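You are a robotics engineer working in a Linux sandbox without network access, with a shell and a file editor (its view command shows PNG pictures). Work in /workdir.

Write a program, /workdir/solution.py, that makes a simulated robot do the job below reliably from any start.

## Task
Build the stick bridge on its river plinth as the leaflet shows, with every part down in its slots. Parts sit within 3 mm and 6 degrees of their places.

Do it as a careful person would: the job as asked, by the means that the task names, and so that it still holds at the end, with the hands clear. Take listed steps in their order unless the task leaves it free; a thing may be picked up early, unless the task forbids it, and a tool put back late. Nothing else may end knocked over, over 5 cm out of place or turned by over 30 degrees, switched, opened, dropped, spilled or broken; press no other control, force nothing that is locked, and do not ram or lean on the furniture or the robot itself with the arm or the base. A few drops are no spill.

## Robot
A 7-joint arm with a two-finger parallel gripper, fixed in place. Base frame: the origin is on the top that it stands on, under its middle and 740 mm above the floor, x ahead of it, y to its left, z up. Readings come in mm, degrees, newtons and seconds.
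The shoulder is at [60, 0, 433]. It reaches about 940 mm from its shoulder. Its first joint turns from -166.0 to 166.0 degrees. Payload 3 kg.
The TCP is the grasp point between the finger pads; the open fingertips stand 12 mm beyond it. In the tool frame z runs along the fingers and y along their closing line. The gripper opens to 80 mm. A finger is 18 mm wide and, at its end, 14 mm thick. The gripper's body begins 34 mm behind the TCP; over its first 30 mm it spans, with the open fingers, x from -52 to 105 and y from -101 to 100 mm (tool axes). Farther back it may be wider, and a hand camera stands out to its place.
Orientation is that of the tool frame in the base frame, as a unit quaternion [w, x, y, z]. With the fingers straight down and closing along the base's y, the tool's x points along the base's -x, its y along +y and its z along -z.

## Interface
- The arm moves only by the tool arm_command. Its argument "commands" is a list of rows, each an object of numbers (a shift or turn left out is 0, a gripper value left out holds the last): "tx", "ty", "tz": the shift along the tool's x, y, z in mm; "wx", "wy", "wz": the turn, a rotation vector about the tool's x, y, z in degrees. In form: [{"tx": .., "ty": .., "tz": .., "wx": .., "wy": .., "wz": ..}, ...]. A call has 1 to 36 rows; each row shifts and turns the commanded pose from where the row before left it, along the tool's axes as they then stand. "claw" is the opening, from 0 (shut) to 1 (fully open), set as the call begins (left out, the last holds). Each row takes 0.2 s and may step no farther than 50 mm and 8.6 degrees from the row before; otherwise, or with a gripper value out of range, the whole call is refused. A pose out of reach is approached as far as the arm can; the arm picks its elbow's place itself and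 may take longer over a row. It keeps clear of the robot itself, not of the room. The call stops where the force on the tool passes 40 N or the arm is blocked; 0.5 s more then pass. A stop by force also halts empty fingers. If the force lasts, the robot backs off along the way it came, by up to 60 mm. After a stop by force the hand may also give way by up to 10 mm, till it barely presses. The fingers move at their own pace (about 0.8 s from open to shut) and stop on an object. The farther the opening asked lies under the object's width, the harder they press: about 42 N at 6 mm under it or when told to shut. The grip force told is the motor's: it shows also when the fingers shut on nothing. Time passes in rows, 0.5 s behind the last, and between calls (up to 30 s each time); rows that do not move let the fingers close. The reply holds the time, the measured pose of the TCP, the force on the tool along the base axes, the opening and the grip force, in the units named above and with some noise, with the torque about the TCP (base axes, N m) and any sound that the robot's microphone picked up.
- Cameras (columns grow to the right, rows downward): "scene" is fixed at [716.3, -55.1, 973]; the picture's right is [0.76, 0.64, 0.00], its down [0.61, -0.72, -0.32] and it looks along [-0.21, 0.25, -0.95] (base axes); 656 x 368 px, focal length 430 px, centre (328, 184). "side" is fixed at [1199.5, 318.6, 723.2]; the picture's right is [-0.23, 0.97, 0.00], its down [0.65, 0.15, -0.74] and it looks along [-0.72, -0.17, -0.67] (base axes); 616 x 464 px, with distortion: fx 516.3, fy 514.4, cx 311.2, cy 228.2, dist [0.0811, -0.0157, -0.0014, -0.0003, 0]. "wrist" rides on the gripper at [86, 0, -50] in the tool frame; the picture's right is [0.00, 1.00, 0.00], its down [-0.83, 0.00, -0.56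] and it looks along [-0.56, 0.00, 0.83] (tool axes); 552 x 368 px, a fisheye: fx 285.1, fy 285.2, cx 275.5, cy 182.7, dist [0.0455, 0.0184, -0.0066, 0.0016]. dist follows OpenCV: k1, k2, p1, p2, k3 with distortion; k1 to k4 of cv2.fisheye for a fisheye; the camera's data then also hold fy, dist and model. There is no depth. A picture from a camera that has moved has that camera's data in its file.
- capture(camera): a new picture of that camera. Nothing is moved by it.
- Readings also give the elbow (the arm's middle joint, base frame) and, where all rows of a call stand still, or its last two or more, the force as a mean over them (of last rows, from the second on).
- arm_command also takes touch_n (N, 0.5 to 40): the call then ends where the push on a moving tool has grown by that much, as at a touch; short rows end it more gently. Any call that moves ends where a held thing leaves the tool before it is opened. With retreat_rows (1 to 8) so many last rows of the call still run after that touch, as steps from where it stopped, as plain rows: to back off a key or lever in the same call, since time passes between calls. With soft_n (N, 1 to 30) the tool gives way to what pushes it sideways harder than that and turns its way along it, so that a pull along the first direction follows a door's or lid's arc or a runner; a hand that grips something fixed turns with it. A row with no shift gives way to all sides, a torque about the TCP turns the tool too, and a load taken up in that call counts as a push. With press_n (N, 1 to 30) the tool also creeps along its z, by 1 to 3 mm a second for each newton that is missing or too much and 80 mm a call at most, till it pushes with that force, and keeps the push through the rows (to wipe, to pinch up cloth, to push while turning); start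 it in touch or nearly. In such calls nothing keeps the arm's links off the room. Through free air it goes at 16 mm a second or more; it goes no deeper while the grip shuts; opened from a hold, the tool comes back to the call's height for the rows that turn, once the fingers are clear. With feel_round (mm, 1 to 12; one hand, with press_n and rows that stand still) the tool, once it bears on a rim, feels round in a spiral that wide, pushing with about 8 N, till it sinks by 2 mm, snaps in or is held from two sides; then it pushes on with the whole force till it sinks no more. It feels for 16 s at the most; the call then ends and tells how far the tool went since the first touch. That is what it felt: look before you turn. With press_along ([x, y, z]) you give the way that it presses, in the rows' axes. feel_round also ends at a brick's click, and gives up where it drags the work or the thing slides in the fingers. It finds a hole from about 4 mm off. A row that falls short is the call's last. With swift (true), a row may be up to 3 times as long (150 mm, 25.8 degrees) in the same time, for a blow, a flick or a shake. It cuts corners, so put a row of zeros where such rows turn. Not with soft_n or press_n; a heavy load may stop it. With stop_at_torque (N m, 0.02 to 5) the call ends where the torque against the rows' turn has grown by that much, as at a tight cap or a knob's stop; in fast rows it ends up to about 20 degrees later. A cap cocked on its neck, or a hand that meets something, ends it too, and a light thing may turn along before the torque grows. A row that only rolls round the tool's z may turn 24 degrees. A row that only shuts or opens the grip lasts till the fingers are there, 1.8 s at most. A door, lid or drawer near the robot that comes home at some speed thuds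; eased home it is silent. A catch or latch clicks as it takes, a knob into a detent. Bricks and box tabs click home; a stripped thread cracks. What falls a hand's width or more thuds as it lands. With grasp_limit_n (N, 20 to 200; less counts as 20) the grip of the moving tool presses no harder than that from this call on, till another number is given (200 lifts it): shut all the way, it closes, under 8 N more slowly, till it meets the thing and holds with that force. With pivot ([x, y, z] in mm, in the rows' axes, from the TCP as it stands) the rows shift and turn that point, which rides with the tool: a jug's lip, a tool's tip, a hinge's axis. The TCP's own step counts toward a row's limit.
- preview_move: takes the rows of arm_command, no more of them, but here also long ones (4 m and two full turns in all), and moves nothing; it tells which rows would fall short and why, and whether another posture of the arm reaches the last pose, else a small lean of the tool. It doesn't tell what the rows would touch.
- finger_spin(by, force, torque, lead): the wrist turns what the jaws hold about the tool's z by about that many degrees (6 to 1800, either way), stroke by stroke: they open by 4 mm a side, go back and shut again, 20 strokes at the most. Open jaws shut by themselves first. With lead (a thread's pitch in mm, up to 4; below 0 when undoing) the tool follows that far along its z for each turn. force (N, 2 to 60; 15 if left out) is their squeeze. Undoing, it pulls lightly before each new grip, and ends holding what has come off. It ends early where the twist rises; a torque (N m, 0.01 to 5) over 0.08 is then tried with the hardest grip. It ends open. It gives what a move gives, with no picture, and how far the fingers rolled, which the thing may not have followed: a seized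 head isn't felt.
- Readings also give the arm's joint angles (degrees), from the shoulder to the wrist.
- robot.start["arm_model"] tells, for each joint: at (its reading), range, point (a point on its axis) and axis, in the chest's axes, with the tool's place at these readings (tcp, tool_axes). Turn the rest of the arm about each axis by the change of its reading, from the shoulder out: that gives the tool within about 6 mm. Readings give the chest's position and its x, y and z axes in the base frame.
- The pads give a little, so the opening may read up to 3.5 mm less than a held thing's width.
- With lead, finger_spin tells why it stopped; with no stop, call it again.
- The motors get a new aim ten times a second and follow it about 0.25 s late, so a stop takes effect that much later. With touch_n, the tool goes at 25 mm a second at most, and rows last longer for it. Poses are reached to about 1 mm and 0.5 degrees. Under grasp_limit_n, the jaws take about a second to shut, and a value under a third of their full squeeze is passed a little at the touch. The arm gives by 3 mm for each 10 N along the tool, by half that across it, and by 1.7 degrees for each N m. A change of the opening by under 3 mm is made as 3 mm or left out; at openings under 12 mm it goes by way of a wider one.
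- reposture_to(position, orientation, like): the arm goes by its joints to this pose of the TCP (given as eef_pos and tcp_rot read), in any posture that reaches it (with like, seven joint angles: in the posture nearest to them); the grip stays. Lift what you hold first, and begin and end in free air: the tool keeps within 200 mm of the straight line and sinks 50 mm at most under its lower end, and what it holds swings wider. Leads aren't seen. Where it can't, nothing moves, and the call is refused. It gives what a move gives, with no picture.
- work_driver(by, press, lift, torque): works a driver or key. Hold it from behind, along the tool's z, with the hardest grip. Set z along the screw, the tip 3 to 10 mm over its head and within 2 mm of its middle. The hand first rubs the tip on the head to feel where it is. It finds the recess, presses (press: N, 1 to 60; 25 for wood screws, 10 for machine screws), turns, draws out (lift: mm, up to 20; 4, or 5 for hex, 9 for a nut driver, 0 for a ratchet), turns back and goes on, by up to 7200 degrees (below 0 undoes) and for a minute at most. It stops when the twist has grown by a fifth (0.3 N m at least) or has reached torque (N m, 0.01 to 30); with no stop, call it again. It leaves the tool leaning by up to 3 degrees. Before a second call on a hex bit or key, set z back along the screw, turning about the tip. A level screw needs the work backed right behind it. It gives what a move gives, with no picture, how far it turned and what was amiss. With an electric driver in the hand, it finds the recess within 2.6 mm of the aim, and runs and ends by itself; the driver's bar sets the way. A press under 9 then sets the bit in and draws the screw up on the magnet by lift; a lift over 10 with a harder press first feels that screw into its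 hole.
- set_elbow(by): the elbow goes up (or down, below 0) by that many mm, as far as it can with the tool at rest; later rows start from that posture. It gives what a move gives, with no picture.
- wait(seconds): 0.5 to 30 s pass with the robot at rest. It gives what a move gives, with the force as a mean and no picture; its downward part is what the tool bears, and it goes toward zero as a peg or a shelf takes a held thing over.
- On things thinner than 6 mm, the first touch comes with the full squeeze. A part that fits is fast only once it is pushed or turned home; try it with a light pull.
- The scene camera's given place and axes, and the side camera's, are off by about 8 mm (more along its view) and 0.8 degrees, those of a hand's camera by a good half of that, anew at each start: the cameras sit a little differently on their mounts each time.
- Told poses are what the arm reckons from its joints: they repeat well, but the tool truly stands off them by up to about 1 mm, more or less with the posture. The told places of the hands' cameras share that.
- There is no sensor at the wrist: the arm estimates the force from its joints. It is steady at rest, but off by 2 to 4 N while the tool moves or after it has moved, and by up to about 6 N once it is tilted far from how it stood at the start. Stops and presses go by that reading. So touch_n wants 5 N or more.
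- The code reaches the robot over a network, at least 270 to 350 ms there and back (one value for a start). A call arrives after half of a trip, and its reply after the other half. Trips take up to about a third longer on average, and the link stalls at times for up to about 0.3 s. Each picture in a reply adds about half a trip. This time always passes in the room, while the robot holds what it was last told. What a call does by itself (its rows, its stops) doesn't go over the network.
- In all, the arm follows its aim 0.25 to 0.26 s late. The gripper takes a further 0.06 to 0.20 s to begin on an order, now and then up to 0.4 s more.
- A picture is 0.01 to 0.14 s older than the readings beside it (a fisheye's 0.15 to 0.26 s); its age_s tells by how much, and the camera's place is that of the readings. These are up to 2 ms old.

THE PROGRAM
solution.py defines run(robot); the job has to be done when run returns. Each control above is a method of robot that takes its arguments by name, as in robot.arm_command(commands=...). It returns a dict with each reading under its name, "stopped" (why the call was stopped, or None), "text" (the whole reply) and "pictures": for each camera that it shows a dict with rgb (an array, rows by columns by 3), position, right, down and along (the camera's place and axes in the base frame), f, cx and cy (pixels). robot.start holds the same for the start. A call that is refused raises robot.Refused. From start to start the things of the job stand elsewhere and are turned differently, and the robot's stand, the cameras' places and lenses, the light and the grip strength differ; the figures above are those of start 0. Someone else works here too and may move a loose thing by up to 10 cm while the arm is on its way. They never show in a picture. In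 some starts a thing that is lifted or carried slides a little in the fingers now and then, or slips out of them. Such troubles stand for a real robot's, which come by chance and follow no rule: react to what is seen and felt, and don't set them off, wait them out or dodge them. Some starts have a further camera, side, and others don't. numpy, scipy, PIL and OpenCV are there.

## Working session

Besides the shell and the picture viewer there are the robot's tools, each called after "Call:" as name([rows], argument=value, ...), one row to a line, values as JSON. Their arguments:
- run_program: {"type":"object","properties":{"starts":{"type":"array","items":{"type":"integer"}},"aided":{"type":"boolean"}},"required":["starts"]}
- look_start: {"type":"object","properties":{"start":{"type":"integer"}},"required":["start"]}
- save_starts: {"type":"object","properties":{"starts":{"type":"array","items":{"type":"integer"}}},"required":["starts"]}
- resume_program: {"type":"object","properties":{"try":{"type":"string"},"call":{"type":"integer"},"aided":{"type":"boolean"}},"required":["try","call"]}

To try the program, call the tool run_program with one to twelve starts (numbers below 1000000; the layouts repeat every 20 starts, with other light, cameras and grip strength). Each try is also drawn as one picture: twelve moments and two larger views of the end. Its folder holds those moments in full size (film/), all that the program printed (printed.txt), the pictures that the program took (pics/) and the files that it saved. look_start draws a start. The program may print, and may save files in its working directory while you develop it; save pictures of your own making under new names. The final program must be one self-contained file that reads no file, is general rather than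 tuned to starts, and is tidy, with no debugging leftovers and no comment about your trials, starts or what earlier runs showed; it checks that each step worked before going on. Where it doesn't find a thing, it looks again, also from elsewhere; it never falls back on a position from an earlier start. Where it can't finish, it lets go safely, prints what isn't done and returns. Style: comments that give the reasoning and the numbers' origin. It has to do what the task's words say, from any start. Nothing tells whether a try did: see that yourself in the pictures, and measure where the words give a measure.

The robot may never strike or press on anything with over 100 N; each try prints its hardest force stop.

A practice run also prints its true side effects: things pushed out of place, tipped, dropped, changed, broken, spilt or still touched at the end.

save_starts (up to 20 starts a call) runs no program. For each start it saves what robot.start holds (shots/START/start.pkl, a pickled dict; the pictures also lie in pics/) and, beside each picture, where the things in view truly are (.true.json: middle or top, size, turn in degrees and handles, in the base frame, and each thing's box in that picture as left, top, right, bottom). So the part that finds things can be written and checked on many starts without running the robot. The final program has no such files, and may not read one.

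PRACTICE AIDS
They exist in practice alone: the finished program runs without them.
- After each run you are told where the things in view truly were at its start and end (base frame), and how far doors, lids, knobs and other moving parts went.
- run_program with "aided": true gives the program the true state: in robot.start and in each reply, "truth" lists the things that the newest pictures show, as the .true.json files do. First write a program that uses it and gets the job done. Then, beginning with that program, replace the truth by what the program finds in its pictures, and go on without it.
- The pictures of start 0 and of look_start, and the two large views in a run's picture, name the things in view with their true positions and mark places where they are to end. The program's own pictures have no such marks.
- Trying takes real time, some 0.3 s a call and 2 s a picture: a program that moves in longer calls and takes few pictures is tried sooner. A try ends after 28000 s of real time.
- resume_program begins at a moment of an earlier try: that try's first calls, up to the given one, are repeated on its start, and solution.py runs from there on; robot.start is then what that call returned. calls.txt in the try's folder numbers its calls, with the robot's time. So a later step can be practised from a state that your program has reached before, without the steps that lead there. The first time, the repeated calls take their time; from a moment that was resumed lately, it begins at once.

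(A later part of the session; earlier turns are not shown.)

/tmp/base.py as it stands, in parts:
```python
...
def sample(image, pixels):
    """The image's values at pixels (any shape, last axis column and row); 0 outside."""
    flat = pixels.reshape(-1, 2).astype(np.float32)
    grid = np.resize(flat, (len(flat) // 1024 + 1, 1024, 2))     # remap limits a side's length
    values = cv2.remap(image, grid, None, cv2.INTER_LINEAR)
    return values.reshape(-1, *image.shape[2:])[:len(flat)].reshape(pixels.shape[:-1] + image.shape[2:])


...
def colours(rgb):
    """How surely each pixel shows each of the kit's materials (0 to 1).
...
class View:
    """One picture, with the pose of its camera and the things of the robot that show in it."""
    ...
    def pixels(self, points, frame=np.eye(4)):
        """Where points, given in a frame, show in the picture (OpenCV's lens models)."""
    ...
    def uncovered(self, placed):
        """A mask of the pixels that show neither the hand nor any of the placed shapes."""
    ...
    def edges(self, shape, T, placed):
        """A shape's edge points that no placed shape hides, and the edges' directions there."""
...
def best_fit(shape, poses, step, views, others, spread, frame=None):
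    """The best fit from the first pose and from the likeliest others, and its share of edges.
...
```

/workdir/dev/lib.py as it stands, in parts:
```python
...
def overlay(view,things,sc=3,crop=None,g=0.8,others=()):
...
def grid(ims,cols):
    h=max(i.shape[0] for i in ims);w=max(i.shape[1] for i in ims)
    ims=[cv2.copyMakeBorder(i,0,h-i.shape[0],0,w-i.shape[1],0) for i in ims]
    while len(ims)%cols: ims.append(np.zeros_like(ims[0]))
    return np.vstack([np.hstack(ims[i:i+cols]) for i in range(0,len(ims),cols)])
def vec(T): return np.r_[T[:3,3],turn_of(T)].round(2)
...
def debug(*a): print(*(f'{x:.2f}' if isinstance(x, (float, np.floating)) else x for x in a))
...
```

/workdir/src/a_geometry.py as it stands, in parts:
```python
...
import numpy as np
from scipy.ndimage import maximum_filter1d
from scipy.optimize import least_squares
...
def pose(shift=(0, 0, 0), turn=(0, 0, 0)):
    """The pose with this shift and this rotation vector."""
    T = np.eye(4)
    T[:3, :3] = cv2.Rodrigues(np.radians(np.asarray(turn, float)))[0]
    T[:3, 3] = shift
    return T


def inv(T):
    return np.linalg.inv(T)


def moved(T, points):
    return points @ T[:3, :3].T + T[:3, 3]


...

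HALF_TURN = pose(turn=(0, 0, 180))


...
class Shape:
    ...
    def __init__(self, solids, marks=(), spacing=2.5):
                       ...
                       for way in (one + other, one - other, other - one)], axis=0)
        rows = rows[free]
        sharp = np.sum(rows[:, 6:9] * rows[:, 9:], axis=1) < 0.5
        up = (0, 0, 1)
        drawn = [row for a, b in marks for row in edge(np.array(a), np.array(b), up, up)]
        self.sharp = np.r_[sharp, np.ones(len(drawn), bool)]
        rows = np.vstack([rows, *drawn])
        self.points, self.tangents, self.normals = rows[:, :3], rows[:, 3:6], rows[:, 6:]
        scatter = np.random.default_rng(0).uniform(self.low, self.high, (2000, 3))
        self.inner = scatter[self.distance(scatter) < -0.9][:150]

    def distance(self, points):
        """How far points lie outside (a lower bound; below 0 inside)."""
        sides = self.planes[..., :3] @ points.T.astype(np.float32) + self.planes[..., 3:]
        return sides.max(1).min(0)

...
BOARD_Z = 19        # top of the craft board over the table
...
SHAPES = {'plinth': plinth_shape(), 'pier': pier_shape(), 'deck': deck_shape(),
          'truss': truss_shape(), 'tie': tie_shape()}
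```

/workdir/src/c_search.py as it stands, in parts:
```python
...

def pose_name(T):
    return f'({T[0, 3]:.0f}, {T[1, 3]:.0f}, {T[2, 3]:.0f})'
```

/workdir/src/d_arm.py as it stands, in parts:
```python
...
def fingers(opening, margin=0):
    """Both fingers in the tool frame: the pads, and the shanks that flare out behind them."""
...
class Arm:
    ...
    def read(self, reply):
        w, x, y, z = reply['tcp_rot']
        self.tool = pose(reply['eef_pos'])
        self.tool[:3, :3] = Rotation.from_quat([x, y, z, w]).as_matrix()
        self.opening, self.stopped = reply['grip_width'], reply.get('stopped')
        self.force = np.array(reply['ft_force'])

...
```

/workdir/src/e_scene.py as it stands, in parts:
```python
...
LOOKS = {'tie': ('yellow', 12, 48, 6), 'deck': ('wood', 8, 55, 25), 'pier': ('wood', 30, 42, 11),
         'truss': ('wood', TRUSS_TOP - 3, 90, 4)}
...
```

View /workdir/pics/a.png

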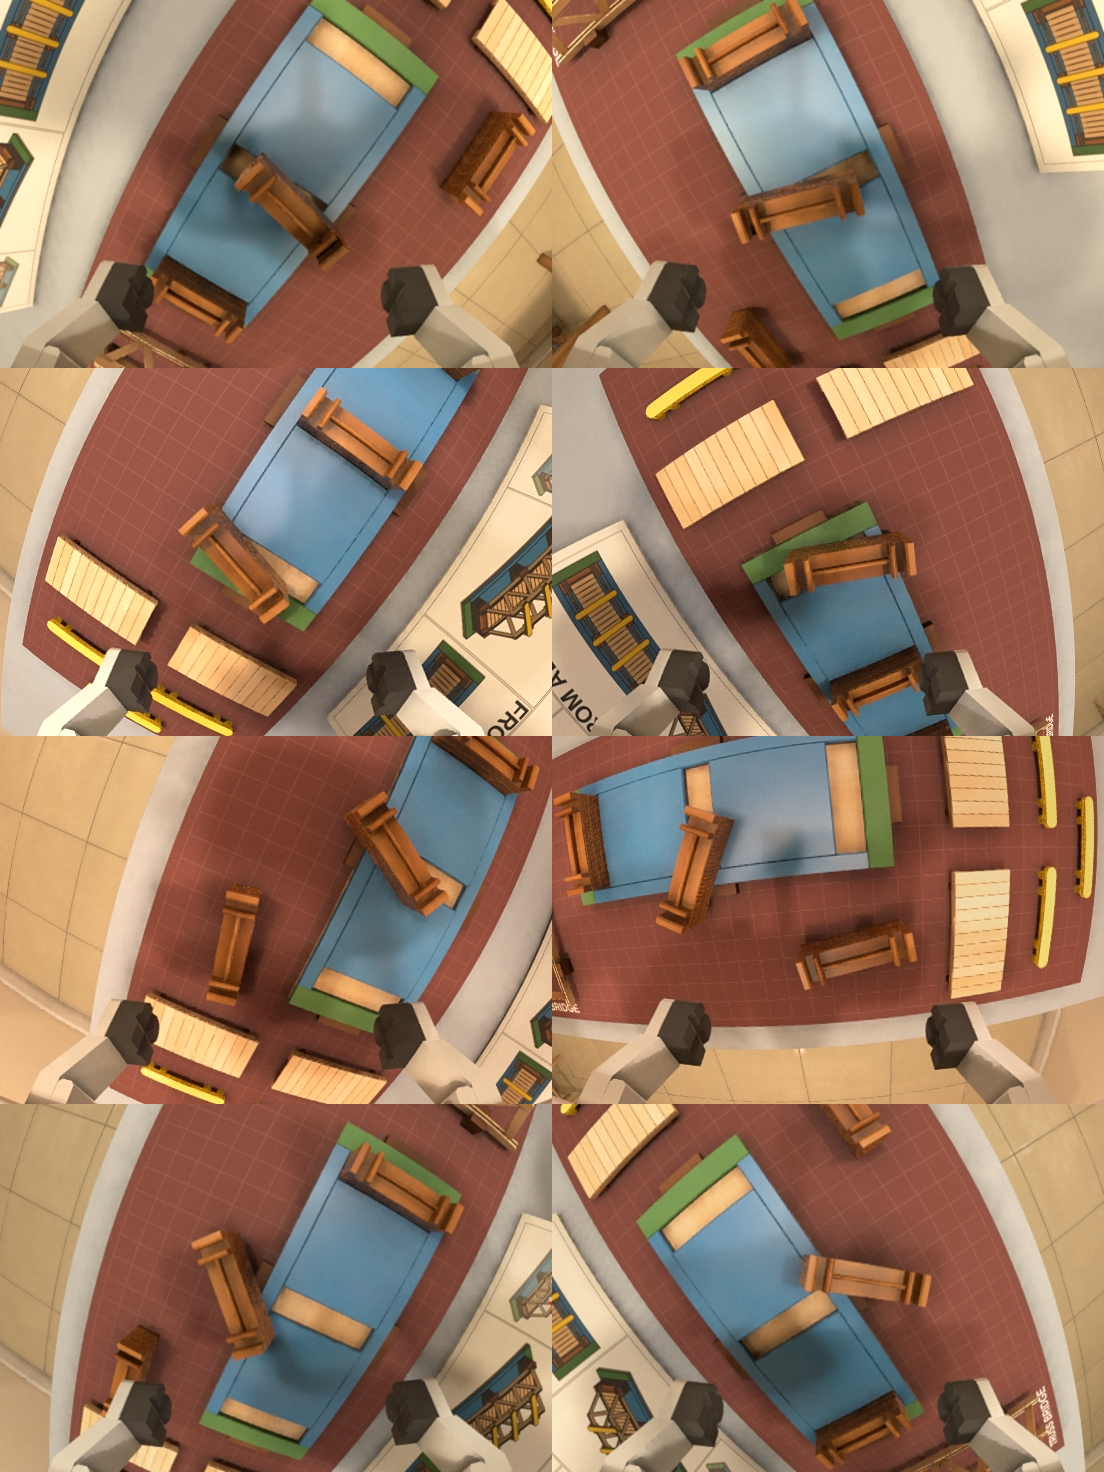

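```bash
cd /workdir; python3 - <<'E'
p='src/a_geometry.py'; s=open(p).read()
s=s.replace('''        scatter = np.random.default_rng(0).uniform(self.low, self.high, (2000, 3))
        self.inner = scatter[self.distance(scatter) < -0.9][:150]
''','''        scatter = RANDOM.uniform(self.low - 8, self.high + 8, (20000, 3))
        outside = self.distance(scatter)
        self.inner, self.around = scatter[outside < -0.8][:150], scatter[np.abs(outside - 6) < 2][:150]
''')
s=s.replace('''HALF_TURN = pose(turn=(0, 0, 180))
''','''def jittered(poses, about, shift, turn):
    """Poses shifted and turned at random about one of their points, by about so much on each axis."""
    jitter = np.tile(np.eye(4), (len(poses), 1, 1))
    turns = RANDOM.normal(0, turn, (len(poses), 3))
    jitter[:, :3, :3] = Rotation.from_rotvec(turns, degrees=True).as_matrix()
    jitter[:, :3, 3] = RANDOM.normal(0, shift, (len(poses), 3))
    return poses @ pose(about) @ jitter @ pose(-about)


HALF_TURN = pose(turn=(0, 0, 180))
RANDOM = np.random.default_rng(0)
''')
open(p,'w').write(s)
p='src/c_search.py'; s=open(p).read()
s=s.replace('''def pose_name(T):''','''class Space:
    """A block of cells over the table: 1 where all pictures show an unknown thing of a colour,
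    0 where known things are in the way, and -1 where one picture rules it out or there is no room.
    """

    CELL = 2.5

    def __init__(self, middle, half, views, colour, solid, alike):
        self.low = np.array([*(middle[:2] - half), BOARD_Z - 20])
        counts = (np.array([2 * half, 2 * half, 150]) / self.CELL).astype(int)
        self.cells = (self.low + self.CELL * np.moveaxis(np.indices(counts), 0, -1)).astype(np.float32)
        says = []
        for view in views:
            say = 2 * view.colours[colour] - 1
            say = np.where(view.uncovered(solid[1:]), say, np.maximum(say, 0) * view.uncovered(alike))
            says.append(sample(say, view.pixels(self.cells)))
        against = np.minimum(np.min(says, 0), 0)
        self.value = against + (1 + against) * np.mean(np.maximum(says, 0), 0)
        for shape, T in solid:
            corners = moved(T, shape.corners)
            near = np.all((self.cells > corners.min(0)) & (self.cells < corners.max(0)), -1)
            self.value[near] -= (self.value[near] + 1) * (shape.distance(moved(inv(T), self.cells[near])) < -1)

    def score(self, shape, poses):
        """High where a shape is filled and has nothing around it."""
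        def values(points):
            at = points @ poses[:, :3, :3].transpose(0, 2, 1) + poses[:, None, :3, 3]
            at = np.moveaxis((at - self.low) / self.CELL, -1, 0)
            return map_coordinates(self.value, at, order=1, cval=-1)

        return values(shape.inner).mean(1) - np.maximum(values(shape.around), 0).mean(1)

    def best_pose(self, shape, rest):
        """The pose that scores best, bred from random ones that lie about as the rest pose does."""
        chance = np.maximum(self.value, 1e-3).ravel().astype(float) ** 3
        cells = self.cells.reshape(-1, 3)[RANDOM.choice(chance.size, 4000, p=chance / chance.sum())]
        poses = np.array([pose(cell, (0, 0, RANDOM.uniform(0, 360))) @ rest @ pose(-RANDOM.choice(shape.inner))
                          for cell in cells])
        for step in np.geomspace(7, 0.7, 14):
            best = poses[np.argsort(-self.score(shape, poses))[:len(poses) // 15]]
            poses = np.vstack([best, jittered(np.resize(best, (1200, 4, 4)), shape.middle, step / 2,
                                              np.degrees(step / np.roll(shape.high - shape.low, 1).clip(20)))])
        return poses[0]


def hunt(shape, space, views, others):
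    """The pose in which a shape that may lie any way shows best, and its share of edges."""
    found = []
    for rest in ((0, 0, 0), (90, 0, 0), (180, 0, 0), (0, 90, 0)):       # foot, side, top or end down
        T = space.best_pose(shape, pose(turn=rest))
        score = space.score(shape, T[None])[0]
        near = jittered(np.array([T] * 3000), shape.middle, 2, (5, 150 / shape.radius, 150 / shape.radius))
        found.append(best_fit(shape, [T, *near], 1.5, views, others, (3, 3, 3, 4, 4, 4)))
        debug('   hunt', rest, score, vec(T), vec(found[-1][0]), found[-1][1])
    return max(found, key=lambda fitted: fitted[1])


def pose_name(T):''')
open(p,'w').write(s)
E
sed -i 's/^from scipy.ndimage import maximum_filter1d/from scipy.ndimage import map_coordinates, maximum_filter1d/' src/a_geometry.py
cat > dev/hunt.py <<'E'
from lib import *
np.set_printoptions(precision=1)
print({k:(len(s.inner),len(s.around)) for k,s in SHAPES.items()})
ims=[]
for n in sys.argv[2:]:
    c=pickle.load(open(f'/workdir/cases/{n}.pkl','rb'))
    views=[View(p,C,t,[(fingers(80,1),t)]) for p,C,t in c['views'][:int(sys.argv[1])]]
    have=[k for k,T,s in c['parts']]
    kind=next(k for k,m in dict(pier=3,deck=2,truss=2,tie=3).items() if have.count(k)<m)
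    known=[(SHAPES['plinth'],c['plinth'])]+[(SHAPES[k],T) for k,T,s in c['parts']]
    colour=LOOKS[kind][0]; alike=[(SHAPES[k],T) for k,T,s in c['parts'] if colour=='wood' or k=='tie']
    t0=time.time(); sp=Space(c['near'][-1],110+SHAPES[kind].radius,views,colour,known,alike); t1=time.time()
    print(n,kind); T,share=hunt(SHAPES[kind],sp,views,known); print('  =>',vec(inv(c['plinth'])@T),round(share,2),'times %.1f %.1f'%(t1-t0,time.time()-t1))
    v=views[0]; u=v.pixels(moved(T,SHAPES[kind].middle)).astype(int); u=np.clip(u,(80,70),(472,298))
    ims.append(overlay(v,[(SHAPES[kind],T)],3,(u[0]-80,u[0]+80,u[1]-70,u[1]+70),others=known))
cv2.imwrite('/workdir/pics/a.png',grid(ims,4))
E
cd dev; python3 hunt.py 2 021_start61_45 021_start62_99 021_start66_49 014_start22_48 021_start75_48 019_start41_100 021_start69_163 021_start69_22
```

```text
{'plinth': (150, 150), 'pier': (150, 150), 'deck': (150, 150), 'truss': (150, 150), 'tie': (150, 150)}
021_start61_45 pier
   hunt (0, 0, 0) 0.86 [463.4 295.4  30.8  -0.5 -14.4 125.4] [461.8 289.5  28.9  -0.6   0.2 123.6] 0.63
   hunt (90, 0, 0) 0.80 [457.9 288.3  63.   78.7 150.9  16.5] [461.8 289.4  58.9  84.  157.4  -1.3] 0.60
   hunt (180, 0, 0) 0.80 [458.1 288.2  62.9  79.1 151.2  15.8] [461.8 289.4  58.9  84.1 157.3  -1.1] 0.61
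   hunt (0, 90, 0) 0.73 [467.4 277.7  36.3  30.1  75.  -29.6] [472.3 285.6  32.5  44.6  62.8 -34.6] 0.25
  => [  -1.6  -17.3   10.     0.4    0.4 -101.3] 0.63 times 0.3 3.4
021_start62_99 pier
   hunt (0, 0, 0) 0.78 [586.3 317.5  32.4  -8.9  -4.9 118.8] [580.7 318.5  30.   -0.4  -0.6 117.9] 0.81
   hunt (90, 0, 0) 0.69 [644.3 212.9 126.8 117.4  66.8  69.9] [642.  202.9 123.6 126.8  71.3  66.2] 0.55
   hunt (180, 0, 0) 0.74 [ 582.4  317.2   66.9  -89.8 -154.7    2.8] [578.5 321.9  60.3  92.9 154.1   0.7] 0.53
   hunt (0, 90, 0) 0.72 [561.8 343.4  37.4  27.4  77.7 -46.1] [567.5 348.9  34.4  36.9  74.9 -50.6] 0.30
  => [116.2 -23.9  10.4  -0.5  -0.2  73.3] 0.81 times 0.3 3.5
021_start66_49 pier
   hunt (0, 0, 0) 0.82 [ 516.9 -149.8   28.1   -3.9    3.5 -112.9] [ 520.2 -150.8   29.5   -0.1   -0.1 -117.2] 0.76
   hunt (90, 0, 0) 0.77 [ 504.9 -254.9  139.9  131.8    3.1    6. ] [ 506.9 -252.2  146.3  142.8   -0.1   -0.8] 0.41
   hunt (180, 0, 0) 0.79 [ 523.4 -152.5   63.6   95.4 -141.8  -18. ] [ 522.6 -147.5   61.    89.9 -153.9   -0.8] 0.52
   hunt (0, 90, 0) 0.76 [ 502.1 -188.3   47.2  -48.8   87.2   46.2] [ 509.8 -191.6   47.4  -55.6   83.3   42.6] 0.42
  => [   0.1  -40.2   10.7   -0.1   -0.2 -117.4] 0.76 times 0.2 3.4
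014_start22_48 pier
   hunt (0, 0, 0) 0.85 [536.5 202.4  29.9  -3.9   0.7  92.2] [532.3 208.8  26.1  13.8  -0.5  90.9] 0.80
   hunt (90, 0, 0) 0.65 [573.6 131.3 129.2  70.1  26.8  45.1] [574.  133.6 129.8  66.3  24.9  46.2] 0.20
   hunt (180, 0, 0) 0.87 [ 539.7  200.8   63.8  122.1 -121.6  -23.9] [ 538.4  202.6   65.1 -127.8  125.    20. ] 0.71
   hunt (0, 90, 0) 0.73 [537.8 185.6  39.  -73.8  66.8  80.9] [537.1 185.3  32.9 -71.2  73.2  79.8] 0.32
  => [  3.8 -68.1   7.3  11.5  -5.4  46. ] 0.8 times 0.3 3.7
021_start75_48 pier
   hunt (0, 0, 0) 0.86 [528.1 289.1  23.5  -5.3   2.    1.6] [529.6 291.7  19.    0.   -0.1   0.6] 0.78
   hunt (90, 0, 0) 0.70 [639.9 443.9   8.9  88.4   2.3   2.7] [639.3 438.4  18.3 105.    1.2  -0.1] 0.16
   hunt (180, 0, 0) 0.85 [527.6 294.8  51.  172.1   1.3  13.8] [529.6 291.8  59.  179.9   0.9   0.1] 0.57
   hunt (0, 90, 0) 0.75 [490.4 289.3  39.7  -3.5  91.4   6.7] [489.9 293.2  35.6  -6.9  90.8  -5.7] 0.33
  => [  -0.9 -132.    -0.    -0.3    0.1 -179.9] 0.78 times 0.2 3.8
019_start41_100 deck
   hunt (0, 0, 0) 0.53 [342.6 106.6  37.2  15.4  38.4 130.3] [339.3 105.3  27.1   0.8   2.5 133.9] 0.57
   hunt (90, 0, 0) 0.57 [355.3 115.8  24.9  82.2 -32.7 -39.3] [351.9 116.1  10.8  65.5 -28.2 -39.9] 0.43
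   hunt (180, 0, 0) 0.53 [337.9 106.3  38.6  68.3 164.9   0.6] [ 340.   105.    35.1  -70.1 -165.     3.1] 0.50
   hunt (0, 90, 0) 0.39 [ 332.9  129.3   50.2  104.1   66.5 -109.7] [ 333.1  129.7   49.9  101.3   72.7 -103.2] 0.21
  => [215.9  27.5   8.1   1.9  -1.5 -90.9] 0.57 times 0.3 3.7
021_start69_163 truss
   hunt (0, 0, 0) 0.58 [296.  140.2  22.6  -0.8   1.9  -1.1] [293.2 139.7  26.2  -0.1  -0.1  -0.3] 0.51
   hunt (90, 0, 0) 0.18 [470.   45.7 110.4  59.2 -62.8 -69.8] [470.8  43.7 105.2  66.  -68.7 -70.8] 0.08
   hunt (180, 0, 0) 0.27 [ 536.3  263.6   67.8 -125.2 -125.7   -2.6] [ 541.4  261.1   72.  -120.1 -128.3    0.8] 0.04
   hunt (0, 90, 0) 0.29 [448.5  66.7  63.7 -61.5  60.8  -7.9] [448.2  69.4  61.6 -57.1  59.3 -11.7] 0.06
  => [-280.8  -31.5    7.5   -0.1    0.1  -90. ] 0.51 times 0.6 4.9
021_start69_22 pier
   hunt (0, 0, 0) 0.91 [336.5 267.4   1.4  -7.3   7.7 -86.5] [340.2 268.6  17.4   0.1  -0.2 -85.2] 0.82
   hunt (90, 0, 0) 0.66 [511.4 184.    7.2  65.7  63.7  69.4] [502.4 187.   10.5  69.6  72.7  59.8] 0.13
   hunt (180, 0, 0) 0.87 [337.3 266.7  37.9 121.  130.9   6.3] [ 339.9  268.3   45.  -121.3 -131.9    3.9] 0.74
   hunt (0, 90, 0) 0.82 [333.6 308.1  38.5  53.9  77.1 -62.1] [338.9 309.9  37.5  58.6  77.1 -72.1] 0.34
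  => [-151.4  -78.4   -1.5   -0.2   -0.2 -174.9] 0.82 times 0.2 3.8
```

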